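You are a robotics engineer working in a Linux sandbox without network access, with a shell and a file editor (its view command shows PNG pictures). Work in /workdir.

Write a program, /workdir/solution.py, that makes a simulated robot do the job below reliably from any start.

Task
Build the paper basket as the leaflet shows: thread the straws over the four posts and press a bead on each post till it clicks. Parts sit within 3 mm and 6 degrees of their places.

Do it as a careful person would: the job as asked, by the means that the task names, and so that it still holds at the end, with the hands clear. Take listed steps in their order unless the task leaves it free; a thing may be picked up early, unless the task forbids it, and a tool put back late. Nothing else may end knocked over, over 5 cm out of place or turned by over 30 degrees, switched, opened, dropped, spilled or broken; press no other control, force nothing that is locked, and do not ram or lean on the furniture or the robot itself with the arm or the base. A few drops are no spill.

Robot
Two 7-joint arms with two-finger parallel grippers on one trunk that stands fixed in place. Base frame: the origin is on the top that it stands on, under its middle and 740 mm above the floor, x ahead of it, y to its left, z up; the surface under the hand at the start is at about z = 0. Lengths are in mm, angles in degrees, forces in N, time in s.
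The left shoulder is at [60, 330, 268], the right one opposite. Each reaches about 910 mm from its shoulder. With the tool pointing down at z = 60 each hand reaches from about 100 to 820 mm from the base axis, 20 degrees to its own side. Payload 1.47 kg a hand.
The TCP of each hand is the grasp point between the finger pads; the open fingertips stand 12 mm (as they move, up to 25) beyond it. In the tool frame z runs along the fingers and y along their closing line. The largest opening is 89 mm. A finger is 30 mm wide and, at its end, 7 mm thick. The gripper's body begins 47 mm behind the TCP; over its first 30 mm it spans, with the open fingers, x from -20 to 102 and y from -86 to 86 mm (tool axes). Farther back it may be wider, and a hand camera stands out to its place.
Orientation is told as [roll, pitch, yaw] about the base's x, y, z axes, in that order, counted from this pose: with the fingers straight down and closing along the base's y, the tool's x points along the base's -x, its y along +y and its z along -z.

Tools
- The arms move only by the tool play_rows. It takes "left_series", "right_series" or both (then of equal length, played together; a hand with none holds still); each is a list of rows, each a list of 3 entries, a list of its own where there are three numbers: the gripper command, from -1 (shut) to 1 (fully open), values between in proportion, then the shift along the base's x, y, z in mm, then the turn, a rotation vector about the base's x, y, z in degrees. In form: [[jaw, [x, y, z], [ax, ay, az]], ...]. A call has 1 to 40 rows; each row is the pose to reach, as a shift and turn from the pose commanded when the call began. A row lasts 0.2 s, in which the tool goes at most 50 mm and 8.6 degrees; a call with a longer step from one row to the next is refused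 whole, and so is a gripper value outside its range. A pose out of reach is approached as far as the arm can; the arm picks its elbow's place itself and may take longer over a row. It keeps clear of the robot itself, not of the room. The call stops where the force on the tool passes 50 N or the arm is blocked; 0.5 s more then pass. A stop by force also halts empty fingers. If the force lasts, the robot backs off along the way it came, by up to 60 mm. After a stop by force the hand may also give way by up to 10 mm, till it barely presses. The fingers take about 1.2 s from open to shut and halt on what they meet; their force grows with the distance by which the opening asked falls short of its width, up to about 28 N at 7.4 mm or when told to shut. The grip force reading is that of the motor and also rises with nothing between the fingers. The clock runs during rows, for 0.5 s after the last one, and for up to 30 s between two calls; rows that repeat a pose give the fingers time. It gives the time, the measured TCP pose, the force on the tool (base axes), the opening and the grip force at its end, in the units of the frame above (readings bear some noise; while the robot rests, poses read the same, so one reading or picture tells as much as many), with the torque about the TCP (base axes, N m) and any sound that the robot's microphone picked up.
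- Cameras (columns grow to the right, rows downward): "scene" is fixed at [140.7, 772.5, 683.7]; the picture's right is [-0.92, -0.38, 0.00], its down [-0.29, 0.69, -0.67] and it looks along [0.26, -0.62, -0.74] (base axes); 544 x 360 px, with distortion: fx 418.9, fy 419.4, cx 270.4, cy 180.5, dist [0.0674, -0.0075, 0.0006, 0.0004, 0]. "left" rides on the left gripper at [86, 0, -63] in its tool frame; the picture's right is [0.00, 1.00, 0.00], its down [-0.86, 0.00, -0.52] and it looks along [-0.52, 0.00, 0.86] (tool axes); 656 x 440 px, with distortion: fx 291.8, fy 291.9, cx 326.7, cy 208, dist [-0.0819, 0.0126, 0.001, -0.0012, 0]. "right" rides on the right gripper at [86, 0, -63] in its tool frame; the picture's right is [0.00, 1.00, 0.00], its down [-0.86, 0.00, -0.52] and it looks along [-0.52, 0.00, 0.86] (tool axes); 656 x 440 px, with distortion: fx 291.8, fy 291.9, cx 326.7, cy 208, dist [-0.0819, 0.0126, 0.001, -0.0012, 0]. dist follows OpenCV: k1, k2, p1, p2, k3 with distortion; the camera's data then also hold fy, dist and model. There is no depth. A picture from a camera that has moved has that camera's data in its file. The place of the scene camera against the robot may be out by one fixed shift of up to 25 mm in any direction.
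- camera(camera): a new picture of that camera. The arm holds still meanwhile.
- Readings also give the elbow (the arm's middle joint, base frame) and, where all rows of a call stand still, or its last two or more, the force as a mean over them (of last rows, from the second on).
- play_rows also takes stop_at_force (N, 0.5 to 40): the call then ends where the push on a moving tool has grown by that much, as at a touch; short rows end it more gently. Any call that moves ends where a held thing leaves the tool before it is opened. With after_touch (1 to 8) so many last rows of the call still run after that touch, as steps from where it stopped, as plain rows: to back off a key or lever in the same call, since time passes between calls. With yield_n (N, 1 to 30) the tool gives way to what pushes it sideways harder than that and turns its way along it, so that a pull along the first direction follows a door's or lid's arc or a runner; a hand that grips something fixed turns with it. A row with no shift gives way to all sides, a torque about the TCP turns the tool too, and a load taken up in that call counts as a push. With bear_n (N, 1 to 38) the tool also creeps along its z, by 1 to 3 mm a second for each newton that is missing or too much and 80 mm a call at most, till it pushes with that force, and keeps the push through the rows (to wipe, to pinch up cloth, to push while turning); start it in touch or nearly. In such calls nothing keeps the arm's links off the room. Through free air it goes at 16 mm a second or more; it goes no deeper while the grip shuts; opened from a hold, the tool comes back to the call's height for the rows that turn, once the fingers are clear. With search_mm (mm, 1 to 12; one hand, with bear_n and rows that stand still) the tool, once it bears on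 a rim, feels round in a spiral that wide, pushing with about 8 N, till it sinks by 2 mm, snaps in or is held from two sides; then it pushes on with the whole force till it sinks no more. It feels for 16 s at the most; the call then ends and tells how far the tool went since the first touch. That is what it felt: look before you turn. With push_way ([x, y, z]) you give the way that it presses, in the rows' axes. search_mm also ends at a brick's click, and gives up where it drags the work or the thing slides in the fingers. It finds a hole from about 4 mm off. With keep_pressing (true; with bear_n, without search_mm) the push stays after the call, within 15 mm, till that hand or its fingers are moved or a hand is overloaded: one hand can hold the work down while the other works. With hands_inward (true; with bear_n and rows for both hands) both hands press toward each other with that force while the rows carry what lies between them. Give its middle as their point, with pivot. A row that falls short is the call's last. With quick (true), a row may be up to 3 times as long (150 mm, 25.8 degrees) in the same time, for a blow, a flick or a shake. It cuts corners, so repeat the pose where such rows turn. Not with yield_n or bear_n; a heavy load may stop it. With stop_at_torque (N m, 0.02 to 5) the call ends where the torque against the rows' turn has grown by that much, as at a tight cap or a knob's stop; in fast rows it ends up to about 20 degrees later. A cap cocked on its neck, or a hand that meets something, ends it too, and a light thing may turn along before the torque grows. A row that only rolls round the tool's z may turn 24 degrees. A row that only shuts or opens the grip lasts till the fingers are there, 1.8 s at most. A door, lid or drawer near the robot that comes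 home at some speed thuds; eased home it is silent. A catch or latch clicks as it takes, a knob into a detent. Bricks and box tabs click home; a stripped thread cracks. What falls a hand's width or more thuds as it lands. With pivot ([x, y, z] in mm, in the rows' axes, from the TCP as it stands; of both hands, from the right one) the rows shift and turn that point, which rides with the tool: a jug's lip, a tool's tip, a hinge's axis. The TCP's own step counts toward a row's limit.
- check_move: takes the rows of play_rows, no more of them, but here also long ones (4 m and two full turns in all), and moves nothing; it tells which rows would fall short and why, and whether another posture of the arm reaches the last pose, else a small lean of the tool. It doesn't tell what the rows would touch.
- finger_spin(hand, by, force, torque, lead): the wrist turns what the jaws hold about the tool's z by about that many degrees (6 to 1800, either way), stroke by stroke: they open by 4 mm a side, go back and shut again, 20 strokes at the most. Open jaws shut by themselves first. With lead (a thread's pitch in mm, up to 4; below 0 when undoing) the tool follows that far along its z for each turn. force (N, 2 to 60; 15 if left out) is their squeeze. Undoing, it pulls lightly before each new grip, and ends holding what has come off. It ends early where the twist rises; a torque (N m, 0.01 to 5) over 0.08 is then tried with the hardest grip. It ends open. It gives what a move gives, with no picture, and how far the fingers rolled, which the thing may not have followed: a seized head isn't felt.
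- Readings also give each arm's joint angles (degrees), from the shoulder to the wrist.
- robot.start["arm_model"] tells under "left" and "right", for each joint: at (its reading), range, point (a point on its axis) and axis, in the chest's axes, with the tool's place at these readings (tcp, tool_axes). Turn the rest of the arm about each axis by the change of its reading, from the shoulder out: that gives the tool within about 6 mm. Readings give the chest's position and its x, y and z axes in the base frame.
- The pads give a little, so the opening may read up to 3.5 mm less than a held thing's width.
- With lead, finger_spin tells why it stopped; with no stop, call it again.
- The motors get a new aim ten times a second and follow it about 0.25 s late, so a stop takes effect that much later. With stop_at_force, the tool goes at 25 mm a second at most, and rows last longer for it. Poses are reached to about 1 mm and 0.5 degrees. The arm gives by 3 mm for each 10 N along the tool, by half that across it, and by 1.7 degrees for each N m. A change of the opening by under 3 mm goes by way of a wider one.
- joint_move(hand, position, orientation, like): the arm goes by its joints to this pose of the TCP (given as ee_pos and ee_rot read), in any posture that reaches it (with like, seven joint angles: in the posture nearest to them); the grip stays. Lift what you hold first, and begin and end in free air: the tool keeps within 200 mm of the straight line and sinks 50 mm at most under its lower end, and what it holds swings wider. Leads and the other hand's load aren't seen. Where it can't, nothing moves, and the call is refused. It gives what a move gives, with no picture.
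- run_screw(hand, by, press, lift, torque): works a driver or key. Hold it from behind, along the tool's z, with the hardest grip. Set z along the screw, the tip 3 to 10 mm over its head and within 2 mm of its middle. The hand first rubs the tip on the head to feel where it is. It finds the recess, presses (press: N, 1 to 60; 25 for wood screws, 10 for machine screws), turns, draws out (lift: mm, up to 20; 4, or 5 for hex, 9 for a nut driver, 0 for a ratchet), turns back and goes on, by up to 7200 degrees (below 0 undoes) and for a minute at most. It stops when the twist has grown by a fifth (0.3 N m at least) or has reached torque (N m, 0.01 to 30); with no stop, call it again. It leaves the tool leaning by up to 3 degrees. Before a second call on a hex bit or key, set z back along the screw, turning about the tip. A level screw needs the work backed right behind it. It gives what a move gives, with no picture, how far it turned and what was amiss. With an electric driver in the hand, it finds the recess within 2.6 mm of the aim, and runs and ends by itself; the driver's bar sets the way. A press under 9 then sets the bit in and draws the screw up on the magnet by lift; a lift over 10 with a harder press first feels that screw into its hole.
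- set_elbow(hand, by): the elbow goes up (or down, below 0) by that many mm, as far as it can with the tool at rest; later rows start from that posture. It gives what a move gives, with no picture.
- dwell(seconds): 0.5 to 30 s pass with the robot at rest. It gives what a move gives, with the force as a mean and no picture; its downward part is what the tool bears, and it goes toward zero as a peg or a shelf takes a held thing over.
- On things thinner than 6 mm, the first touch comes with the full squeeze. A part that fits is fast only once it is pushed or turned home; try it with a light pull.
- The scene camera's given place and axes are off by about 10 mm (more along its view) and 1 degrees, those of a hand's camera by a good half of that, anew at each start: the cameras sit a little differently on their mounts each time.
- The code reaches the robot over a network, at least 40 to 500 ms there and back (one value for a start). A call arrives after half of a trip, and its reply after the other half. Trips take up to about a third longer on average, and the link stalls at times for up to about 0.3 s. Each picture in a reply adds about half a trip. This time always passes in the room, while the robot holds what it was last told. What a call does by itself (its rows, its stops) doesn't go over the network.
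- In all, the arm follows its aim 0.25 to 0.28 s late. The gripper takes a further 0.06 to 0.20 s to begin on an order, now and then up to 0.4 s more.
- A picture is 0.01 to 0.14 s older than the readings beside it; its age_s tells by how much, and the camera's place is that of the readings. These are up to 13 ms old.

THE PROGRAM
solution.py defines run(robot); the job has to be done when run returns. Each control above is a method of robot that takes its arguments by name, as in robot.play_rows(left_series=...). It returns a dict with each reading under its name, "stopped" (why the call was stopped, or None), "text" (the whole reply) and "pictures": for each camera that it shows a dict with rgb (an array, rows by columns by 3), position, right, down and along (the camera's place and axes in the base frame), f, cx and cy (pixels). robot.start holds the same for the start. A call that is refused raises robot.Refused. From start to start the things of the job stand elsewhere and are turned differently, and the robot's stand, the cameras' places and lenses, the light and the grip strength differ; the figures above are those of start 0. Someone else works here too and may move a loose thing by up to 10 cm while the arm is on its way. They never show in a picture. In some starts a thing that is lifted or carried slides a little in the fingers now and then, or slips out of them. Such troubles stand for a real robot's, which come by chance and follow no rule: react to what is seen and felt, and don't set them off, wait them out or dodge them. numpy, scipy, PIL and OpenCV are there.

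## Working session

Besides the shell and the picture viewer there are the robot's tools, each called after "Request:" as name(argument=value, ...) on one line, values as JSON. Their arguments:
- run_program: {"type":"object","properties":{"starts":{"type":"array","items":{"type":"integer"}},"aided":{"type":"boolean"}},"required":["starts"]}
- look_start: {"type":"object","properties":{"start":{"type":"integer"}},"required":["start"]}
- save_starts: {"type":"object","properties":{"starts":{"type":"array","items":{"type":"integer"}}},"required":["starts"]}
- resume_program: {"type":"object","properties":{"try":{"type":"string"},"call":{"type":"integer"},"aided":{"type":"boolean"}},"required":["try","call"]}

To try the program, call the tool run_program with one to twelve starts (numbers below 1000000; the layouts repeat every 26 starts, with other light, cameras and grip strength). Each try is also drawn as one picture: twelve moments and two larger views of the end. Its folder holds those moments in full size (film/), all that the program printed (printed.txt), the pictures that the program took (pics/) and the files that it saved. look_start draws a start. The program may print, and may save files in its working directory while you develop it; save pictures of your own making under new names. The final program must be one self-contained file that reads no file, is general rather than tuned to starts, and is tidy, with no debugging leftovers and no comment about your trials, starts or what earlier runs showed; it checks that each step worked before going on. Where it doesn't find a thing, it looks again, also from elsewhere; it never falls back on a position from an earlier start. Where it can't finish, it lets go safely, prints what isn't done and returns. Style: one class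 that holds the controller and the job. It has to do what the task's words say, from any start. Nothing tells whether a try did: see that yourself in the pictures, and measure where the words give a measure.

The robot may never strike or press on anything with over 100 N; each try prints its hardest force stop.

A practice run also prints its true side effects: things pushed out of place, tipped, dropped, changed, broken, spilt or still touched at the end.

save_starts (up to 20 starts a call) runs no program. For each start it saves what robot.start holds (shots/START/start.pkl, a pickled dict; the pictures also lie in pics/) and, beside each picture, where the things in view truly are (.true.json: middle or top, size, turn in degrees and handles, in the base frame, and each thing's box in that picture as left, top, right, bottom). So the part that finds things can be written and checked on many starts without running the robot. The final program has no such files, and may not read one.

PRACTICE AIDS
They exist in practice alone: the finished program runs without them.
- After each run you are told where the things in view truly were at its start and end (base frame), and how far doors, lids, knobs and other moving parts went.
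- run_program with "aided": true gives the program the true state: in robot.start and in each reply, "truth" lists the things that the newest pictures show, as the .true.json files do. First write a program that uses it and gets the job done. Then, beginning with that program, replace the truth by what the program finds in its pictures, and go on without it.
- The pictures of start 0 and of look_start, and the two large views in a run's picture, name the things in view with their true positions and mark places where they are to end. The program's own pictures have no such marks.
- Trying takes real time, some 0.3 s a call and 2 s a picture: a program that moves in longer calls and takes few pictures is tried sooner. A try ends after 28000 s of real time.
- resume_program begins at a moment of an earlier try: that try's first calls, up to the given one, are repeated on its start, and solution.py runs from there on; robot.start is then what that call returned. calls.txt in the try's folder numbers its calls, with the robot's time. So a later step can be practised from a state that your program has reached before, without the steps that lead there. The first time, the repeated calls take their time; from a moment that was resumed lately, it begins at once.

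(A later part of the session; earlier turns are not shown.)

```bash
cd /workdir && wc -l main.py && sed -n 1,420p main.py
```

```text
976 main.py
"""Build the straw basket with the left arm and its hand camera.

The camera's mount is calibrated on the basket's base.  Each part is then found, gripped upright
(parts close to the arm's column are first shifted outward with a leaning hand), measured in the
fingers together with the posts, and lowered by feel.  Lengths are in mm, angles in degrees.
A pose of the hand is (x, y, z, yaw, lean, roll); a box is (middle, axes, half sizes).
"""
from itertools import product
from types import SimpleNamespace

import cv2
import numpy as np
from scipy.optimize import least_squares
from scipy.spatial.transform import Rotation

# The kit, and the leaflet's layers from the bottom up; the first runs from left to right.
LAYERS = ("blue", "black", "purple", "black", "teal")
STRAW_HALF = np.array([64.0, 6.5, 5.5])
BEAD_HALF = np.array([8.5, 8.5, 7.5])
STRAW_ROUNDING, HOLE_RADIUS = 4.0, 2.6
PLATE_HALF, PLATE_TOP = 66.0, 8.0
POST_OFFSET, POST_RADIUS, POST_TOP = 50.0, 1.9, 77.0
POSTS = POST_OFFSET * np.array([(1, 1, 0), (-1, 1, 0), (-1, -1, 0), (1, -1, 0)])
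LAYER_HEIGHT = 2 * STRAW_HALF[2]

# The robot.
COLUMN = np.array([60.0, 330.0])
TOOL_DOWN = np.diag([-1.0, 1.0, -1.0])
FULL_OPENING = 89.0
FINGER_REACH = 25.0
FINGER_HALF_WIDTH = 15.0
TIP_GAP = 2.0
SAFE_Z = 120.0
WRIST_LENGTH = 170.0
UPRIGHT_RADIUS = 205.0
HOME, HOME_JOINTS = (340.0, 330.0, 260.0), (0, -40, 0, 146, 0, 74, 0)

# The map of the table.
MAP_ORIGIN, MAP_SIZE, MAP_Z = np.array([40.0, -140.0]), (560, 780), 6.0
SURVEY = ((290, 430, 220), (290, 90, 220))
UNKNOWN, TABLE, PLATE, OTHER = range(4)
LABEL = {"blue": 5, "black": 6, "purple": 7, "teal": 8, "bead": 9}
UP = np.array([0.0, 0.0, 1.0])


class Trouble(Exception):
    """A step cannot be done."""


def turn(yaw, lean=0.0, roll=0.0):
    return Rotation.from_euler("ZYX", [yaw, lean, roll], degrees=True).as_matrix()


def heading(angle):
    return np.array([np.cos(np.radians(angle)), np.sin(np.radians(angle)), 0.0])


def wrap(angle, period=360.0):
    return (angle + period / 2) % period - period / 2


def polar(point):
    """Distance and bearing of a point from the left arm's column."""
    d = np.asarray(point)[:2] - COLUMN
    return np.hypot(*d), np.degrees(np.arctan2(d[1], d[0]))


def wound(yaw, point):
    """The same yaw, wound so that the wrist's last joint stays in its range at this point."""
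    middle = polar(point)[1] - 180
    return middle + wrap(yaw - middle)


def hand_pose(point, yaw, lean=0.0, roll=0.0):
    return np.array([*point, wound(yaw, point), lean, roll])


def at_height(pose, z):
    return np.array([pose[0], pose[1], z, *pose[3:]])


def wrist(pose):
    return pose[:3] + turn(*pose[3:]) @ UP * WRIST_LENGTH


def twist(pose):
    """The hand's yaw, counted from the one at which the camera points to the column."""
    return wrap(pose[3] - polar(wrist(pose))[1] - 180)


def way_out(pose, slant):
    """The poses by which the hand leaves a place: a little up, then up and back toward where it leans."""
    near = at_height(pose, pose[2] + 20)
    far = at_height(pose, SAFE_Z)
    far[:3] += slant * (SAFE_Z - near[2]) * np.tan(np.radians(pose[4])) * heading(pose[3])
    return near, far


def tool_axes(pose):
    return turn(*pose[3:]) @ TOOL_DOWN


def hand_boxes(pose, opening):
    """Boxes round the fingers, their linkage, the gripper's body and the camera."""
    gap = opening / 2
    tip = FINGER_REACH - 13 * (opening / FULL_OPENING) ** 3
    spans = [((-40, -55, -200), (40, 55, -77)), ((20, -18, -110), (104, 18, -47))]
    for side in (-1, 1):
        spans += [((-15, side * gap, tip - 24), (15, side * (gap + 7.5), tip)),
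                  ((-16, side * gap, tip - 50), (16, side * (gap + 15), tip - 20)),
                  ((-20, side * (gap - 1), -77), (20, side * (gap + 42), tip - 48))]
    axes = tool_axes(pose)
    return [(pose[:3] + axes @ np.add(a, b) / 2, axes, np.abs(np.subtract(b, a)) / 2) for a, b in spans]


def box_distance(points, box):
    """Signed distance of points from a box."""
    middle, axes, half = box
    d = np.abs((points - middle) @ axes) - half
    return np.linalg.norm(np.maximum(d, 0), axis=1) + np.minimum(d.max(axis=1), 0)


def hidden(points, eye, boxes, margin=1.5):
    """Which of the points the boxes hide from the eye."""
    result = np.zeros(len(points), bool)
    for middle, axes, half in boxes:
        start, ray = (eye - middle) @ axes, (points - eye) @ axes + 1e-9
        a, b = (-half - margin - start) / ray, (half + margin - start) / ray
        enter, leave = np.minimum(a, b).max(axis=1), np.maximum(a, b).min(axis=1)
        result |= (enter < leave) & (enter < 1) & (leave > 0)
    return result


def colour_labels(image):
    """A label for each pixel of a picture in which the table is (1, 1, 1)."""
    hue, sat, value = cv2.split(cv2.cvtColor(cv2.GaussianBlur(image, (0, 0), 0.7), cv2.COLOR_RGB2HSV))
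    labels = np.full(hue.shape, OTHER, np.uint8)
    labels[sat < 0.22] = TABLE
    labels[(hue > 42) & (hue < 66) & (sat > 0.3)] = LABEL["bead"]
    labels[(hue > 175) & (hue <= 200) & (sat > 0.4)] = LABEL["teal"]
    labels[(hue > 200) & (hue <= 226) & (sat > 0.33)] = PLATE
    labels[(hue > 200) & (hue <= 226) & (sat > 0.73)] = LABEL["blue"]
    labels[(hue > 226) & (hue < 265) & (sat > 0.3)] = LABEL["purple"]
    labels[(value < 0.33) & (value * sat < 0.08)] = LABEL["black"]
    return labels


def sample(image, pixels, mode=cv2.INTER_LINEAR):
    """The image's values at a two-dimensional array of pixels."""
    return cv2.remap(image, pixels.astype(np.float32), None, mode, borderMode=cv2.BORDER_REPLICATE)


def outline(*pieces, slack=1.0):
    """An array of points, each with its tangent, outward normal, colour step across the edge and slack."""
    return np.concatenate([np.stack(np.broadcast_arrays(*piece, slack), axis=1) for piece in pieces])


def circle(middle, radius, angles, step=(0, 0, 0)):
    a = np.radians(angles)
    out = np.stack([np.cos(a), np.sin(a), 0 * a], axis=1)
    return middle + radius * out, np.cross(UP, out), out, step


def bead_edges(middle, eye):
    """Pieces of the outline of an upright bead as the eye sees it: its silhouette and its hole."""
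    rims = outline(*[circle(middle + UP * z * s, radius, np.arange(0, 360, 10))
                     for radius, z in ((6.65, BEAD_HALF[2]), (8.35, 5.05)) for s in (-1, 1)])
    rays = (rims[:, 0] - eye) @ np.linalg.svd([middle - eye])[2].T
    hull = cv2.convexHull((1000 * rays[:, 1:] / rays[:, :1]).astype(np.float32), returnPoints=False).ravel()
    hole = circle(middle + UP * 6.6 * np.sign((eye - middle)[2]), 2.2, np.arange(0, 360, 20), (-0.7, -0.7, 0))
    return [(rims[hull, 0], rims[hull, 1], rims[hull, 0] - middle, (0.5, 0.5, -1)), hole]


def straw_edges(middle, yaw, eye):
    """The two long pieces of the silhouette of a level straw."""
    along = heading(yaw)
    out = np.cross(along, middle - eye)
    out /= np.linalg.norm(out)
    corner = turn(yaw) @ (np.sign(out @ turn(yaw)) * (STRAW_HALF - STRAW_ROUNDING) * [0, 1, 1]) + STRAW_ROUNDING * out
    return [(middle + s * corner + np.linspace(-38, 38, 9)[:, None] * along, along, s * out, (0, 0, 0)) for s in (-1, 1)]


def leaflet_steps():
    """Kind, middle, yaw and half sizes of the parts in the base's axes, in the order of building."""
    steps = []
    for layer, kind in enumerate(LAYERS):
        yaw, z = 90.0 * (layer % 2), PLATE_TOP + (layer + 0.5) * LAYER_HEIGHT
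        steps += [(kind, side * POST_OFFSET * heading(yaw + 90) + z * UP, yaw, STRAW_HALF) for side in (1, -1)]
    z = PLATE_TOP + len(LAYERS) * LAYER_HEIGHT + BEAD_HALF[2]
    steps += [("bead", post + z * UP, 0.0, BEAD_HALF) for post in POSTS]
    return [SimpleNamespace(kind=kind, middle=middle, yaw=yaw, half=half) for kind, middle, yaw, half in steps]


def straws_in(cells):
    """Middle and yaw of each whole straw among the map cells of one colour."""
    found = []
    while len(cells) > 700:
        best = (0, None, None)
        for yaw in range(0, 180, 2):
            across = cells @ heading(yaw + 90)[:2]
            low = across.min()
            counts = np.convolve(np.bincount((across - low).astype(int), minlength=13), np.ones(13), "same")
            if counts.max() > best[0]:
                best = (counts.max(), yaw, low + counts.argmax() + 0.5)
        if best[0] < 700:
            break
        near = np.abs(cells @ heading(best[1] + 90)[:2] - best[2]) < 11
        band, cells = cells[near], cells[~near]
        axis = np.linalg.eigh(np.cov(band.T))[1][:, 1]
        low, high = np.percentile(band @ axis, [1, 99])
        if 116 < high - low < 142 and len(band) > 8 * (high - low):
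            middle = band.mean(axis=0)
            middle += axis * ((low + high) / 2 - middle @ axis)
            found.append((middle, np.degrees(np.arctan2(axis[1], axis[0]))))
    return found


class BasketBuilder:
    def __init__(self, robot):
        self.robot = robot
        self.reading = robot.start
        self.opening = FULL_OPENING
        self.aim = self.measured(self.reading["left_joint angles"][6] - 180 + polar(self.reading["left_ee_pos"])[1])
        self.aim_variance = 0.1
        picture, axes = robot.start["pictures"]["left"], tool_axes(self.aim)
        given = axes.T @ np.array([picture["right"], picture["down"], picture["along"]]).T
        self.mount_axes = Rotation.from_matrix(given).as_matrix()
        self.mount_place = axes.T @ (picture["position"] - self.aim[:3])
        self.mount_error = np.zeros(6)
        self.base = None
        self.placed = []
        self.held = None
        self.map = np.full(MAP_SIZE, UNKNOWN, np.uint8)
        self.cells = np.stack(np.indices(MAP_SIZE), axis=-1) + MAP_ORIGIN

    # ------------------------------------------------------------------ moving

    def measured(self, yaw_near=None):
        roll, lean, yaw = self.reading["left_ee_rot"]
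        yaw_near = self.aim[3] if yaw_near is None else yaw_near
        return np.array([*self.reading["left_ee_pos"], yaw_near + wrap(yaw - yaw_near), lean, roll])

    @staticmethod
    def path(start, goal, step):
        """Poses from start to goal on which the wrist swings round the arm's column."""
        first, last = (np.array([*polar(wrist(pose)), *pose[2:]]) for pose in (start, goal))

        def poses(count):
            for r, bearing, z, *angles in np.linspace(first, last, count + 1):
                place = COLUMN + (r * heading(bearing) - turn(*angles) @ UP * WRIST_LENGTH)[:2]
                yield np.array([*place, z, *angles])

        length = 8 * np.linalg.norm(np.diff([pose[:3] for pose in poses(8)], axis=0), axis=1).max()
        return list(poses(int(max(length / step, np.linalg.norm((last - first)[3:]) / 8)) + 1))[1:]

    def rows(self, poses):
        jaw, back = 2 * self.opening / FULL_OPENING - 1, turn(*self.aim[3:]).T
        rows, last = [], np.zeros(3)
        for pose in poses:
            vector = Rotation.from_matrix(turn(*pose[3:]) @ back).as_rotvec(degrees=True)
            if np.linalg.norm(vector - last) > 180:
                vector *= 1 - 360 / np.linalg.norm(vector)
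            rows.append([jaw, (pose[:3] - self.aim[:3]).tolist(), vector.tolist()])
            last = vector
        return rows

    def play(self, poses, **options):
        """Run through the poses; tells whether the hand got to the last one."""
        for first in range(0, len(poses), 40):
            chunk = poses[first:first + 40]
            self.reading = self.robot.play_rows(left_series=self.rows(chunk), **options)
            self.report(chunk[-1])
            if self.reading["stopped"] or "out of reach" in self.reading["text"]:
                self.aim = self.measured(wound(self.reading["left_ee_rot"][2], self.reading["left_ee_pos"]))
                self.aim_variance = 1.0
                return False
            # Every landing has its own small error, so the commanded pose is estimated over many.
            noise = min(0.5 + np.linalg.norm(chunk[-1][:3] - self.aim[:3]) / 100, 1.5) ** 2
            gain = self.aim_variance / (self.aim_variance + noise)
            self.aim = chunk[-1].copy()
            self.aim[:3] += gain * (self.reading["left_ee_pos"] - self.aim[:3])
            self.aim_variance = self.aim_variance * (1 - gain) + 0.003
        return True

    def report(self, goal):
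        pass

    def move(self, goal, step=45.0, rest=0, **options):
        return self.play(self.path(self.aim, goal, step) + [goal] * rest, **options)

    def feel_down(self, z, force, step=4.0):
        """Lower the hand to z; tells whether it got there without a touch."""
        return self.move(at_height(self.aim, z), step, stop_at_force=force)

    def route(self, start, goal):
        """Up, across above the posts, and down; a hand that swings round straightens, lest the wrist flip."""
        stops = [start, at_height(start, max(start[2], SAFE_Z)), at_height(goal, max(goal[2], SAFE_Z)), goal]
        if twist(start) * twist(goal) < 0 and max(start[4], goal[4]) > 16:
            share = twist(start) / (twist(start) - twist(goal))
            first, last = (np.array([*polar(wrist(pose)), pose[2]]) for pose in stops[1:3])
            radius, bearing, z = first + share * (last - first)
            stops.insert(2, hand_pose((*(COLUMN + max(radius, 240) * heading(bearing)[:2]), z), bearing - 180))
        return [pose for a, b in zip(stops, stops[1:]) if np.abs(a - b).max() > 0.01 for pose in self.path(a, b, 45.0)]

    def travel(self, goal):
        """Go to a pose; if the arm's posture stands in the way, it is put in order high above the table."""
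        if self.play(self.route(self.aim, goal) + [goal]):
            return True
        if self.reading["stopped"]:
            return False
        self.move(at_height(self.aim, HOME[2]))
        self.reading = self.robot.joint_move(hand="left", position=list(HOME), orientation=[0, 0, 180], like=list(HOME_JOINTS))
        print("! posture")
        self.aim, self.aim_variance = self.measured(-180), 1.0
        return self.play(self.route(self.aim, goal) + [goal])

    def in_reach(self, way):
        near, far = way_out(way.pose, way.slant)
        poses = self.route(self.aim, far)
        poses = poses[::len(poses) // 30 + 1] + [far] + self.path(far, near, 45.0) + [way.pose]
        return "fall short" not in self.robot.check_move(left_series=self.rows(poses))["text"]

    def withdraw(self, slant=0):
        near, far = way_out(self.aim, slant)
        return self.play(self.path(self.aim, near, 15.0) + self.path(near, far, 45.0))

    def grip(self, opening):
        self.opening = opening
        self.reading = self.robot.play_rows(left_series=self.rows([self.aim] * 2))
        self.report(self.aim)
        return self.reading["left_opening"]

    def park_right_arm(self):
        shift = np.array([300.0, -300.0, 350.0]) - self.reading["right_ee_pos"]
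        count = int(np.linalg.norm(shift) / 45) + 1
        self.reading = self.robot.play_rows(
            right_series=[[1, (shift * (i + 1) / count).tolist(), [0, 0, 0]] for i in range(count)])

    # ------------------------------------------------------------------ seeing

    def camera_pose(self, view, error=None):
        error = self.mount_error if error is None else error
        axes = view.axes @ self.mount_axes @ Rotation.from_rotvec(error[3:], degrees=True).as_matrix()
        return view.pose[:3] + view.axes @ (self.mount_place + error[:3]), axes

    def project(self, view, points, error=None):
        """Pixels of points; those that the lens cannot show land far outside the picture."""
        eye, axes = self.camera_pose(view, error)
        seen = (points - eye) @ axes
        x, y = (np.clip(seen[..., i] / np.maximum(seen[..., 2], 1e-3), -2, 2) for i in (0, 1))
        lens = view.lens
        k1, k2, p1, p2, k3 = lens["dist"]
        r = x * x + y * y
        gain = 1 + r * (k1 + r * (k2 + r * k3))
        return np.stack([lens["cx"] + lens["f"] * (x * gain + 2 * p1 * x * y + p2 * (r + 2 * x * x)),
                         lens["cy"] + lens["fy"] * (y * gain + p1 * (r + 2 * y * y) + 2 * p2 * x * y)], axis=-1)

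    @staticmethod
    def in_picture(view, pixels, margin=3):
        return ((pixels > margin) & (pixels < np.array(view.labels.shape[::-1]) - margin - 1)).all(axis=-1)

    def look(self):
        picture = self.robot.camera(camera="left")["pictures"]["left"]
        pose = self.measured()
        view = SimpleNamespace(lens=picture, pose=pose, axes=tool_axes(pose), labels=picture["rgb"][..., 0],
                               hand=hand_boxes(pose, self.reading["left_opening"]))
        floor = np.dstack([self.cells[80:400:5, 120:680:5], np.zeros((64, 112))]).reshape(-1, 3)
        pixels = self.project(view, floor)
        pixels = pixels[self.in_picture(view, pixels) & ~hidden(floor, self.camera_pose(view)[0], view.hand[2:])]
        colours = picture["rgb"][tuple(pixels.astype(int).T[::-1])] if len(pixels) > 200 else picture["rgb"][::4, ::4]
        colours = colours.reshape(-1, 3).astype(np.float32)
        grey = colours[(np.ptp(colours, axis=1) < 0.25 * colours.max(axis=1)) & (colours.min(axis=1) > 45)]
        grey = grey[grey.sum(axis=1) >= np.percentile(grey.sum(axis=1), 30)] if len(grey) else colours
        view.image = picture["rgb"].astype(np.float32) / np.median(grey, axis=0)
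        view.labels = colour_labels(view.image)
        return view

    def from_above(self, view, z, boxes=(), step=1):
        """The view's labels on the cells of the map, lifted to a height."""
        eye = self.camera_pose(view)[0]
        cells = self.cells[::step, ::step]
        points = np.dstack([cells, np.full(cells.shape[:2], z)])
        pixels = self.project(view, points)
        coarse = points[::2, ::2]
        covered = hidden(coarse.reshape(-1, 3), eye, view.hand[2:] + list(boxes), 2.5).reshape(coarse.shape[:2])
        good = self.in_picture(view, pixels) & ~np.kron(covered, np.ones((2, 2), bool))
        good &= np.linalg.norm(cells - eye[:2], axis=-1) < 1.45 * eye[2]
        return np.where(good, sample(view.labels, pixels, cv2.INTER_NEAREST), UNKNOWN).astype(np.uint8)

    def chart(self, view):
        """Enter what the view shows of the table in the map."""
        boxes = self.placed_boxes() + self.post_boxes() + ([self.held_box(view.pose)] if self.held else [])
        seen = self.from_above(view, MAP_Z, boxes)
        self.map = np.where(seen == UNKNOWN, self.map, seen)
        return seen

    def loose_parts(self, kind, labels=None):
        """Middle and yaw of the parts of one kind that lie on the table."""
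        mask = (self.map if labels is None else labels) == LABEL[kind]
        cells = np.column_stack([self.cells[mask], np.full(mask.sum(), PLATE_TOP / 2)])
        mask[mask] = box_distance(cells, self.plate_box()) > 2
        mask = cv2.morphologyEx(mask.astype(np.uint8), cv2.MORPH_OPEN, np.ones((3, 3), np.uint8))
        count, groups, stats, _ = cv2.connectedComponentsWithStats(
            cv2.morphologyEx(mask, cv2.MORPH_CLOSE, np.ones((7, 7), np.uint8)))
        found = []
        for group in range(1, count):
            area = stats[group, cv2.CC_STAT_AREA]
            if area < 150:
                continue
            cells = self.cells[groups == group]
            if kind != "bead":
                found += straws_in(cells)
            elif 190 < area < 520 and stats[group, 2:4].max() < 31:
                found.append((cells.mean(axis=0), 0.0))
        return found

    def find_edges(self, view, edge, window):
        """For each point of an outline: whether an edge is near, its pixel and the outline's normal."""
        points, tangents, normals, steps = edge.transpose(1, 0, 2)[:4]
        pixels = self.project(view, points)
```

```bash
cd /workdir && sed -n 420,1000p main.py
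```

```text
        pixels = self.project(view, points)
        along = self.project(view, points + 0.1 * tangents) - pixels
        along /= np.linalg.norm(along, axis=1, keepdims=True) + 1e-12
        out = along[:, ::-1] * [-1, 1]
        out *= np.sign(np.sum((self.project(view, points + 0.1 * normals) - pixels) * out, axis=1))[:, None]
        offsets = np.arange(-window - 1, window + 1.01, 0.5)
        line = pixels[:, None] + offsets[:, None] * out[:, None]
        profile = sum(sample(view.image, line + d * along[:, None]) for d in (-0.7, 0, 0.7)) / 3
        drop = profile[:, :-2] - profile[:, 2:]
        strength = np.where(steps.any(axis=1)[:, None], np.einsum("nsc,nc->ns", drop, steps), np.linalg.norm(drop, axis=2))
        strength = cv2.GaussianBlur(strength.astype(np.float32), (5, 1), 1.0)
        peak = strength[:, 1:-1].argmax(axis=1) + 1
        before, top, after = (strength[np.arange(len(peak)), peak + d] for d in (-1, 0, 1))
        offset = offsets[peak + 1] + 0.25 * (before - after) / np.minimum(before - 2 * top + after, -1e-6)
        good = (top > 0.02) & (top >= before) & (top >= after) & self.in_picture(view, pixels)
        return good, pixels + offset[:, None] * out, out

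    def fit(self, views, guess, outline_of, place, windows, prior, mount=False):
        """Fit the numbers that place an outline in the views.

        outline_of(view, numbers) gives the visible outline in the thing's own axes, place(view, numbers)
        these axes and their origin, and prior(numbers) further residuals.  With mount, the last six
        numbers are the camera mount's error.  Gives the numbers and how many points fit, of how many.
        """
        numbers, kept = np.array(guess, float), self.mount_error
        for window in windows:
            matches, total = [], 0
            if mount:
                self.mount_error = numbers[-6:]
            for view in views:
                own = outline_of(view, numbers)
                origin, axes = place(view, numbers)
                total += len(own)
                if len(own):
                    edge = np.hstack([own[:, :3] @ axes.T, own[:, 3:]])
                    edge[:, 0] += origin
                    good, pixels, out = self.find_edges(view, edge, window)
                    matches.append((view, own[good, 0], pixels[good], out[good] / np.minimum(own[good, 4, :1], max(1, 8 / window))))
            self.mount_error = kept
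            if sum(len(match[1]) for match in matches) < 8:
                return numbers, 0, max(total, 1)

            def misses(n):
                parts = []
                for view, points, pixels, out in matches:
                    origin, axes = place(view, n)
                    shown = self.project(view, origin + points @ axes.T, n[-6:] if mount else None)
                    parts.append(np.sum((shown - pixels) * out, axis=1))
                return np.concatenate(parts)

            scale = max(0.35, window / 8)
            numbers = least_squares(lambda n: np.concatenate([np.arcsinh(misses(n) / scale), prior(n)]), numbers,
                                    x_scale="jac", max_nfev=12, xtol=1e-5, ftol=1e-4).x
        self.last_fit = (matches, misses(numbers))
        return numbers, int(np.sum(np.abs(misses(numbers)) < 0.8)), total

    # ------------------------------------------------------------------ the basket

    def on_base(self, point, base=None):
        x, y, yaw = self.base if base is None else base[:3]
        return np.array([x, y, 0]) + turn(yaw) @ point

    def plate_box(self):
        return self.on_base(UP * PLATE_TOP / 2), turn(self.base[2]), np.array([PLATE_HALF, PLATE_HALF, PLATE_TOP / 2])

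    def post_boxes(self):
        half = np.array([POST_RADIUS, POST_RADIUS, POST_TOP / 2])
        return [(self.on_base(post + UP * half[2]), np.eye(3), half) for post in POSTS]

    def placed_boxes(self, base=None, steps=None):
        base = self.base if base is None else base
        return [(self.on_base(step.middle, base), turn(base[2] + step.yaw), step.half)
                for step in (self.placed if steps is None else steps)]

    def held_box(self, pose):
        axes = tool_axes(pose)
        return pose[:3] + axes @ self.held.middle, axes @ self.held.axes, self.held.half + 1

    def shown(self, view, points, base, steps=None):
        """Which of the points, given in the base's axes, the view shows."""
        points = self.on_base(np.zeros(3), base) + points @ turn(base[2]).T
        boxes = view.hand[2:] + self.placed_boxes(base, steps) + ([self.held_box(view.pose)] if self.held else [])
        return self.in_picture(view, self.project(view, points)) & ~hidden(points, self.camera_pose(view)[0], boxes)

    def base_outline(self, view, base):
        """What the view shows of the posts, the plate's edges and, with more slack, the uppermost parts."""
        eye = (self.camera_pose(view)[0] - self.on_base(np.zeros(3), base)) @ turn(base[2])
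        heights = np.concatenate([np.arange(12, 52, 4), np.arange(52, 74.1)])[:, None]
        radii = np.interp(heights, [POST_TOP - 5.5, POST_TOP], [POST_RADIUS, 0.6])
        edges = []
        for i, post in enumerate(POSTS):
            out, along = heading(90 * i), heading(90 * i + 90)
            rim = out * (PLATE_HALF - 0.2) + np.linspace(-62, 62, 32)[:, None] * along
            face = view.lens["f"] * PLATE_TOP * ((eye - rim) @ out) / np.sum((eye - rim) ** 2, axis=1)
            blurred = (face > 0.8) & (face < 4)
            side = np.cross(UP, post - eye) / np.linalg.norm((post - eye)[:2])
            edges += [outline((rim[~blurred] + UP * (PLATE_TOP - 0.6), along, out, (-1, 0, 1))),
                      outline((rim[blurred] + UP * PLATE_TOP * 0.45, along, out, (-1, 0, 1)), slack=2),
                      outline(*[(post + heights * UP + s * radii * side, UP, s * side, (1, 0, -1)) for s in (-1, 1)])]
        edges = [edge[self.shown(view, edge[:, 0], base)] for edge in [np.concatenate(edges)]]
        for step in self.placed[min(len(self.placed), 2 * len(LAYERS)) - 4:] if len(self.placed) > 4 else []:
            pieces = bead_edges(step.middle, eye)[:1] if step.kind == "bead" else straw_edges(step.middle, step.yaw, eye)
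            edge = outline(*pieces, slack=2.5)
            higher = [other for other in self.placed if other.middle[2] > step.middle[2]]
            edges.append(edge[self.shown(view, edge[:, 0], base, higher)])
        return np.concatenate(edges)

    def place_base(self, view, base):
        return self.on_base(np.zeros(3), base), turn(base[2])

    def spot_base(self, view):
        """The base's rough pose, from the colours of the plate and of the uppermost straws."""
        patches = [(PLATE, 1, UP * PLATE_TOP, 0.0, (PLATE_HALF, PLATE_HALF))]
        patches += [(LABEL[step.kind], 3, step.middle, step.yaw, step.half[:2])
                    for step in self.placed if step.kind != "bead"][-4:]
        scores = []
        for label, weight, middle, _, _ in patches:
            seen = self.from_above(view, middle[2], step=2)
            scores.append(weight * ((seen == label) - 1.5 * (seen == TABLE)).astype(np.float32))
        offsets = (np.stack(np.indices((101, 101)), axis=-1) - 50) * 2.0
        best = (500, None)
        for yaw in np.arange(-45, 45, 3) + (-90.0 if self.base is None else self.base[2]):
            match = 0
            for score, (_, _, middle, own_yaw, half) in zip(scores, patches):
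                inside = np.abs((offsets @ turn(yaw)[:2, :2] - middle[:2]) @ turn(own_yaw)[:2, :2]) < half
                match += cv2.filter2D(score, -1, inside.all(axis=-1).astype(np.float32), borderType=cv2.BORDER_CONSTANT)
            if match.max() > best[0]:
                i, j = np.unravel_index(match.argmax(), match.shape)
                best = (match.max(), np.array([*self.cells[2 * i, 2 * j], yaw]))
        return best[1]

    def locate_base(self, view, guess):
        """Measure the base in the view; tells whether it is within a few mm of the guess."""
        best = (0.7, None)
        for windows in ((4, 2.5), (12, 6, 3, 2.5)):
            base, good, total = self.fit([view], guess, self.base_outline, self.place_base, windows, lambda b: (b - guess) / 5)
            print("  base", base.round(2), good, total)
            if good > 25 and good / total > best[0]:
                best = (good / total, base)
            if best[0] > 0.85:
                break
        if best[1] is not None:
            self.base = best[1]
        return best[1] is not None

    def find_base(self):
        """Look for the base anew, from above and from several sides."""
        for yaw in (-90, -270, -180):
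            radius, bearing = polar(self.base)
            self.travel(hand_pose((*(COLUMN + max(radius, 240) * heading(bearing)[:2]), 190), bearing + yaw, 15))
            view = self.look()
            guess = self.spot_base(view)
            if guess is not None and self.locate_base(view, guess):
                self.chart(view)
                return
        raise Trouble("the base was lost from sight")

    def calibrate(self):
        """Find the base and, from views all round it, the error of the camera's mount."""
        self.base = None
        for point in ((340, 260), (300, 420), (300, 100)):
            self.travel(hand_pose((*point, 230), -90))
            views = [self.look()]
            self.base = self.spot_base(views[0])
            if self.base is not None:
                break
        else:
            return False
        radius, bearing = polar(self.base)
        middle = COLUMN + max(radius, 240) * heading(bearing)[:2]
        poses = [hand_pose((*middle, z), bearing + yaw, lean) for z, yaw, lean in ((125, -280, 0), (190, -180, 15), (125, -80, 0))]
        for pose in poses + [hand_pose(point, -90) for point in SURVEY]:
            self.travel(pose)
            views.append(self.look())
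        numbers = guess = np.concatenate([self.base, np.zeros(6)])
        for some, windows in ((views[:4], (26, 16, 8, 4)), (views, (8, 4, 2.5))):
            numbers, good, total = self.fit(some, numbers, self.base_outline, self.place_base, windows,
                                            lambda n: (n - guess) / [50, 50, 50, 8, 8, 8, 1, 1, 1], mount=True)
        print("calibration", numbers.round(2), good, total)
        if good < 0.75 * total:
            return False
        self.base, self.mount_error = numbers[:3], numbers[3:]
        for view in views:
            self.chart(view)
        return True

    def survey(self, yaw):
        for point in SURVEY:
            self.travel(hand_pose(point, yaw))
            view = self.look()
            self.chart(view)

    # ------------------------------------------------------------------ picking up

    def obstacles(self, near, own):
        """Points on everything round a place, other than the box that is to be gripped."""
        mask = (self.map > TABLE) & (np.linalg.norm(self.cells - near[:2], axis=-1) < 150)
        mask = cv2.morphologyEx(mask.astype(np.uint8), cv2.MORPH_OPEN, np.ones((3, 3), np.uint8)) > 0
        mask[::2] = mask[:, ::2] = False
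        low = np.column_stack([self.cells[mask], np.full(mask.sum(), 11.0)])
        low = low[(box_distance(low, own) > 4) & (box_distance(low, self.plate_box()) > 4)]
        points = [low]
        for middle, axes, half in [self.plate_box()] + self.post_boxes() + self.placed_boxes():
            grid = np.meshgrid(*[np.linspace(-h, h, int(h / 4) + 2) for h in half])
            points.append(middle + np.stack(grid, axis=-1).reshape(-1, 3) @ axes.T)
        return np.concatenate(points)

    @staticmethod
    def clearance(pose, opening, obstacles):
        return min(box_distance(obstacles, box).min() for box in hand_boxes(pose, opening))

    @staticmethod
    def part_box(kind, middle, yaw):
        half = BEAD_HALF if kind == "bead" else STRAW_HALF
        return np.array([*middle[:2], half[2]]), turn(yaw), half

    @staticmethod
    def grip_pose(middle, yaw, lean, shift):
        """The hand's pose for a grip this far from a part's middle, toward where the hand leans."""
        corner = FINGER_HALF_WIDTH * np.array([np.cos(np.radians(lean)), np.sin(np.radians(lean))]) * (lean != 0)
        tip = np.array([*middle[:2], TIP_GAP + corner[1]]) + (shift - corner[0]) * heading(yaw)
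        return hand_pose(tip + turn(yaw, lean) @ UP * FINGER_REACH, yaw, lean)

    def room_for(self, way, part, obstacles):
        """How near the hand comes to the obstacles, and the lifted part on its way out."""
        near, far = way_out(way.pose, way.slant)
        room = self.clearance(way.pose, way.opening, obstacles)
        tall = obstacles[obstacles[:, 2] > 15]
        for pose in np.linspace(near, far, 5):
            carried = (part[0] + (pose - way.pose)[:3], *part[1:])
            room = min(room, self.clearance(pose, way.opening, tall) - 2, box_distance(tall, carried).min() - 2)
        return room

    def grips(self, kind, middle, yaw):
        """Ways to grip a part, the best first; the upright ones at its middle serve for placing it."""
        part = self.part_box(kind, middle, yaw)
        obstacles = self.obstacles(middle, part)
        radius, bearing = polar(middle)
        yaws = bearing - np.arange(30, 331, 15) if kind == "bead" else (yaw, yaw + 180)
        shifts = (0,) if kind == "bead" else (0, 25, -25, 50, -50)
        ways = []
        for lean, slant in ((0, 0), (20, 0), (35, 1), (35, 0), (50, 1), (50, 0)):
            for hand_yaw, shift in product(yaws, shifts):
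                pose = self.grip_pose(middle, hand_yaw, lean, shift)
                reach = polar(wrist(pose))[0]
                outward = lean * np.cos(np.radians(twist(pose)))
                if reach < UPRIGHT_RADIUS - 15 * (lean != 0) or abs(twist(pose)) > 165 or outward > 10:
                    continue
                for play in (13, 8):
                    way = SimpleNamespace(pose=pose, opening=2 * part[2][1] + play, shift=shift, slant=slant)
                    way.room = self.room_for(way, part, obstacles)
                    way.cost = (8 * max(0, 3 - way.room) + (13 - play) + 40 * (lean != 0 or shift != 0) + lean / 5
                                + max(0, 235 - reach) / 3 * (lean != 0) + max(0, abs(twist(pose)) - 125) / 3
                                + abs(pose[3] - self.aim[3]) / 90 + abs(shift) / 20 - 3 * slant)
                    ways.append(way)
                    if way.room > 3:
                        break
            if ways and min(way.cost for way in ways) < 20:
                break
        return sorted(ways, key=lambda way: way.cost)

    def choose_grip(self, kind, middle, yaw):
        for way in self.grips(kind, middle, yaw)[:40]:
            if self.in_reach(way):
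                return way
        return None

    def find(self, kind):
        """Middle and yaw of the handiest part of a kind; the table is searched again if the map has none."""
        for yaw in (None, -90, -270, -180):
            if yaw is not None:
                self.survey(yaw)
            parts = self.loose_parts(kind)
            if parts:
                return max(parts, key=lambda part: min(polar(part[0])[0], 260) - np.linalg.norm(part[0] - self.base[:2]) / 10)
        raise Trouble(f"no {kind} part is to be seen")

    def pick(self, kind):
        """Try once to grip a part of a kind; gives the grip that holds it, or None."""
        middle, yaw = self.find(kind)
        for _ in range(3):
            way = self.choose_grip(kind, middle, yaw)
            if way is None:
                raise Trouble(f"a {kind} part lies out of reach")
            self.opening = way.opening
            self.travel(way_out(way.pose, way.slant)[1])
            view = self.look()
            if len(self.base_outline(view, self.base)) > 90 and not self.locate_base(view, self.base):
                self.find_base()
                return None
            parts = self.loose_parts(kind, self.chart(view))
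            if not parts:
                return None
            expected = middle
            middle, yaw = min(parts, key=lambda part: np.linalg.norm(part[0] - expected))
            print("  seen", kind, middle.round(1), round(yaw, 1), "grip", way.pose.round(1), way.shift, way.opening, round(way.room, 1), way.slant)
            if np.linalg.norm(middle - expected) < 8:
                break
        else:
            return None
        hand_yaw = way.pose[3] if kind == "bead" else way.pose[3] + wrap(yaw - way.pose[3], 180)
        way.pose = self.grip_pose(middle, hand_yaw, way.pose[4], way.shift)
        if self.move(way_out(way.pose, way.slant)[0], 25.0):
            self.move(way.pose, 5.0, stop_at_force=4)
        if np.linalg.norm((self.measured() - way.pose)[:3]) > 4:
            self.withdraw(way.slant)
            return None
        width = self.grip(0.0)
        place, axes, half = self.part_box(kind, middle, hand_yaw)
        pose = self.measured()
        if not 2 * half[1] - 4 < width < 2 * half[1] + 3:
            self.let_go(way)
            return None
        in_hand = (place - pose[:3]) @ tool_axes(pose) * [1, 0, 1]
        self.held = SimpleNamespace(kind=kind, middle=in_hand, axes=tool_axes(pose).T @ axes, half=half, width=width, felt=False)
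        self.map[box_distance(np.dstack([self.cells, np.full(MAP_SIZE, 5.0)]).reshape(-1, 3), (place, axes, half)).reshape(MAP_SIZE) < 5] = TABLE
        self.withdraw(way.slant)
        return way

    def let_go(self, way):
        self.grip(way.opening)
        self.held = None
        self.withdraw(way.slant)

    def still_held(self):
        return self.reading["left_opening"] > self.held.width - 4

    def free_spots(self, way):
        """Poses at which to lay the held part down so that it can be gripped upright, the nearest first."""
        kind, start = self.held.kind, self.aim
        room = cv2.distanceTransform((cv2.medianBlur(self.map, 5) == TABLE).astype(np.uint8), cv2.DIST_L2, 3)
        reach = np.linspace(-1, 1, 9)[:, None] * (0 if kind == "bead" else 62)
        spots = []
        for radius in range(int(UPRIGHT_RADIUS) + 25, 340, 15):
            for bearing in range(-80, 65, 5):
                middle = COLUMN + radius * heading(bearing)[:2]
                for swing in (0, -25, 25, -50, 50):
                    yaw = start[3] + swing
                    cells = (middle + reach * heading(yaw)[:2] - MAP_ORIGIN).astype(int)
                    if cells.min() < 30 or (cells >= MAP_SIZE).any() or middle[0] > 400:
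                        continue
                    gap = room[tuple(cells.T)].min()
                    if gap > 24 and abs(wrap(yaw - bearing - 180)) < 160:
                        cost = np.linalg.norm(middle - start[:2]) + abs(swing) + 10 * max(0, 34 - gap)
                        spots.append((cost, middle, yaw))
        for _, middle, yaw in sorted(spots, key=lambda spot: spot[0])[:60]:
            part = self.part_box(kind, middle, yaw)
            spot = SimpleNamespace(pose=self.grip_pose(middle, yaw, way.pose[4], way.shift), opening=way.opening, slant=0)
            if self.room_for(spot, part, self.obstacles(middle, part)) > 6:
                yield spot

    def lay_down(self, way):
        """Put the held part on a free spot of the table."""
        spot = next(filter(self.in_reach, self.free_spots(way)), None)
        if spot is None:
            raise Trouble("there is no free spot on the table")
        print("  lay down at", spot.pose.round())
        self.travel(way_out(spot.pose, 0)[0])
        self.feel_down(spot.pose[2] - 3, 3)
        self.let_go(spot)
        self.chart(self.look())

    def fetch(self, kind):
        """Come to hold a part of a kind upright at its middle."""
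        for _ in range(8):
            way = self.pick(kind)
            if way and way.pose[4] == 0 and way.shift == 0:
                return way
            if way:
                self.lay_down(way)
        raise Trouble(f"no {kind} part could be gripped")

    # ------------------------------------------------------------------ measuring in the fingers

    @staticmethod
    def place_in_hand(view, numbers):
        """Origin and axes of a held part with this middle (in the tool's axes), pitch and yaw."""
        return view.pose[:3] + view.axes @ numbers[:3], view.axes @ turn(numbers[4], numbers[3]) @ TOOL_DOWN

    @staticmethod
    def straw_outline(view, numbers):
        """The rims of the holes (without the arc through which the near one shows the ground), and the sides."""
        top, dark = UP * (STRAW_HALF[2] - 0.1), (-0.8, -0.8, -0.8)
        ahead, aside = heading(0), heading(90)
        pieces = [circle(top + POST_OFFSET * ahead, HOLE_RADIUS, np.arange(0, 360, 20), dark),
                  circle(top - POST_OFFSET * ahead, HOLE_RADIUS, np.arange(-120, 121, 10), dark)]
        pieces += [(np.linspace(-61, -24, 10)[:, None] * ahead + s * STRAW_HALF[1] * aside + 1.5 * UP, ahead, s * aside, (0, 0, 0))
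                   for s in (-1, 1)]
        return outline(*pieces)

    def spot_holes(self, view):
        """Pixels of the held straw's far and near hole: the darkest round spots along its top."""
        along = np.arange(-105.0, 85.0, 0.5)
        line = self.held.middle * [0, 0, 1] - UP * STRAW_HALF[2] + along[:, None] * heading(0)
        spots = np.concatenate([circle(0, radius, np.arange(0, 360, 30))[0] for radius in (1.5, 3.9)])
        pixels = self.project(view, view.pose[:3] + (line[:, None] + spots) @ view.axes.T)
        shade = sample(view.image.sum(axis=2), pixels) + 0.03
        score = np.log(np.percentile(shade[:, 12:], 15, axis=1) / np.percentile(shade[:, :12], 70, axis=1))
        score *= (sample(view.labels, pixels[:, 12:], cv2.INTER_NEAREST) == LABEL[self.held.kind]).mean(axis=1)
        score = np.convolve(score, np.ones(3) / 3, "same")
        return [pixels[np.where(side, score, -9).argmax()].mean(axis=0) for side in (along < -18, along > 18)]

    def measure_straw(self, view):
        guess = np.array([*self.held.middle, 0, 0])
        spotted = self.spot_holes(view)
        holes = UP * STRAW_HALF[2] + np.outer([POST_OFFSET, -POST_OFFSET], heading(0))

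        def misses(n):
            origin, axes = self.place_in_hand(view, n)
            return [*(self.project(view, origin + holes @ axes.T) - spotted).ravel(), *(n - guess) / [50, 0.2, 0.2, 20, 0.2]]

        numbers = least_squares(misses, guess).x
        for slide in (0.02, 0.5):
            numbers, good, total = self.fit([view], numbers, self.straw_outline, self.place_in_hand, (4, 2.5, 2),
                                            lambda n: (n - guess) / [20, 1, slide, 10, 1])
            print("  in hand", guess.round(2), numbers.round(2), good, total)
            if abs(numbers[3]) < 1 or self.held.felt:
                break
        return numbers if good > 0.5 * total else None

    def bead_outline(self, view, numbers):
        origin, axes = self.place_in_hand(view, numbers)
        return outline(*bead_edges(np.zeros(3), (self.camera_pose(view)[0] - origin) @ axes))

    def measure_bead(self, view):
        guess = np.array([*self.held.middle, 0, 0])
        numbers, good, total = self.fit([view], guess, self.bead_outline, self.place_in_hand, (24, 12, 5, 2.5),
                                        lambda n: (n - guess) / [20, 2, 2, 10, 0.01])
        print("  free", numbers.round(2), good, total)
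        slide = 2 if abs(numbers[2] - guess[2]) > 2 and not self.held.felt else 0.01
        tilt = 10 if abs(numbers[3]) > 4 else 0.01
        numbers, good, total = self.fit([view], numbers, self.bead_outline, self.place_in_hand, (2.5, 2),
                                        lambda n: (n - guess) / [20, 2, slide, tilt, 0.01])
        print("  in hand", guess.round(2), numbers.round(2), good, total)
        return numbers if good > 0.5 * total else None

    # ------------------------------------------------------------------ the job

    def hand_for(self, place, yaw, numbers):
        """The hand's pose that brings the held part, level, to a place."""
        pose = hand_pose(place, yaw + numbers[4], -numbers[3])
        pose[:3] -= tool_axes(pose) @ numbers[:3]
        return pose

    def hover(self, step):
        """The hand's pose above the basket for measuring, and its yaw against the base."""
        if step.kind == "bead":
            own_yaw = 180.0 * (step.middle[0] > 0)
            point = self.on_base(step.middle * [0.2, 0, 0])
        else:
            point = self.on_base(step.middle * 0.74)
            own_yaw = min(step.yaw, step.yaw + 180, key=lambda own: self.strain(point, self.base[2] + own))
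        return hand_pose((*point[:2], SAFE_Z), self.base[2] + own_yaw), own_yaw

    def strain(self, point, yaw):
        yaw = wound(yaw, point)
        return max(abs(yaw - polar(point)[1] + 180), 115) + abs(yaw - self.aim[3]) / 20

    def heard(self, sound):
        return any(line.startswith("heard") and sound in line for line in self.reading["text"].splitlines())

    def push_home(self, z):
        """Press a bead, ever harder, till it clicks; at about z the hand has it home."""
        for force in (3, 6, 10, 14):
            self.feel_down(z - 2.5 - 0.3 * force, force, 1.5)
            print("  pressed", force, round(self.measured()[2] - z, 1))
            if self.heard("snap"):
                return True
            if not z - 5 < self.measured()[2] < z + 8:
                break
        return False

    def mount(self, step):
        """Bring the held part down over its posts; tells whether it came to its place."""
        for nudge in (0, 0, 1.3, -1.3):
            pose, own_yaw = self.hover(step)
            self.travel(pose)
            view = self.look()
            if not self.still_held():
                return False
            numbers = self.measure_bead(view) if step.kind == "bead" else self.measure_straw(view)
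            if numbers is None or abs(numbers[3]) > 12 or abs(numbers[0]) > 22:
                return False
            if not self.locate_base(view, self.base):
                self.find_base()
                continue
            seat = self.hand_for(self.on_base(step.middle), self.base[2] + own_yaw, numbers + [nudge, 0, 0, 0, 0])
            tips = seat[2] + POST_TOP - step.middle[2] + step.half[2]
            self.play(self.path(self.aim, at_height(seat, max(SAFE_Z, tips + 4)), 20.0)
                      + [at_height(seat, z) for z in np.linspace(SAFE_Z, tips + 4, 3)[1:]])
            if not self.still_held():
                return False
            if step.kind == "bead":
                home = self.push_home(seat[2])
            else:
                if self.move(at_height(seat, tips - 14), 2.0, stop_at_force=3):
                    self.feel_down(seat[2] - 4, 5)
                home = abs(self.measured()[2] - seat[2]) < 3.5 and self.reading["stopped"] is not None
            print("  home" if home else "  blocked", (self.measured() - seat).round(1), round(self.measured()[2] - tips, 1))
            if not self.still_held():
                return False
            if home:
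                return True
            lower = self.measured()[2] - tips + 0.5
            if abs(lower) < 4:
                self.held.middle = numbers[:3] + UP * lower * (abs(lower) > 1.2)
                self.held.felt = True
        return False

    def colour_share(self, view, step):
        """How much of the top of a part's place shows the part's colour."""
        if step.kind == "bead":
            points = circle(step.middle + UP * step.half[2], 5.0, np.arange(0, 360, 20))[0]
        else:
            points = step.middle + UP * step.half[2] + np.concatenate(
                [np.linspace(-60, 60, 25)[:, None] * heading(step.yaw) + side * heading(step.yaw + 90) for side in (-2.5, 2.5)])
        points = points[self.shown(view, points, self.base, [])]
        pixels = self.project(view, self.on_base(np.zeros(3)) + points @ turn(self.base[2]).T)
        return np.mean(sample(view.labels, pixels[None], cv2.INTER_NEAREST) == LABEL[step.kind]) if len(points) > 8 else 0.0

    def add(self, step):
        """Put one part in its place."""
        for _ in range(6):
            way = self.fetch(step.kind)
            if self.mount(step):
                self.let_go(way)
                print("  share", self.colour_share(self.look(), step))
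                self.placed.append(step)
                return
            print("  NOT PLACED")
            if self.still_held():
                self.lay_down(way)
            else:
                self.look()
                self.let_go(way)
                self.find_base()
                self.survey(-90)
        raise Trouble(f"a {step.kind} part could not be put in its place")

    def build(self):
        self.park_right_arm()
        self.opening = 26.0
        if not any(self.calibrate() for _ in range(3)):
            raise Trouble("the base was not found")
        for kind in LABEL:
            print(kind, [(m.round(1).tolist(), round(y)) for m, y in self.loose_parts(kind)])
        for index, step in enumerate(leaflet_steps()):
            print("part", index)
            self.add(step)
        self.travel(hand_pose((330, 400, 220), -90))


def run(robot):
    try:
        BasketBuilder(robot).build()
    except Trouble as trouble:
        print("Not done:", trouble)
```

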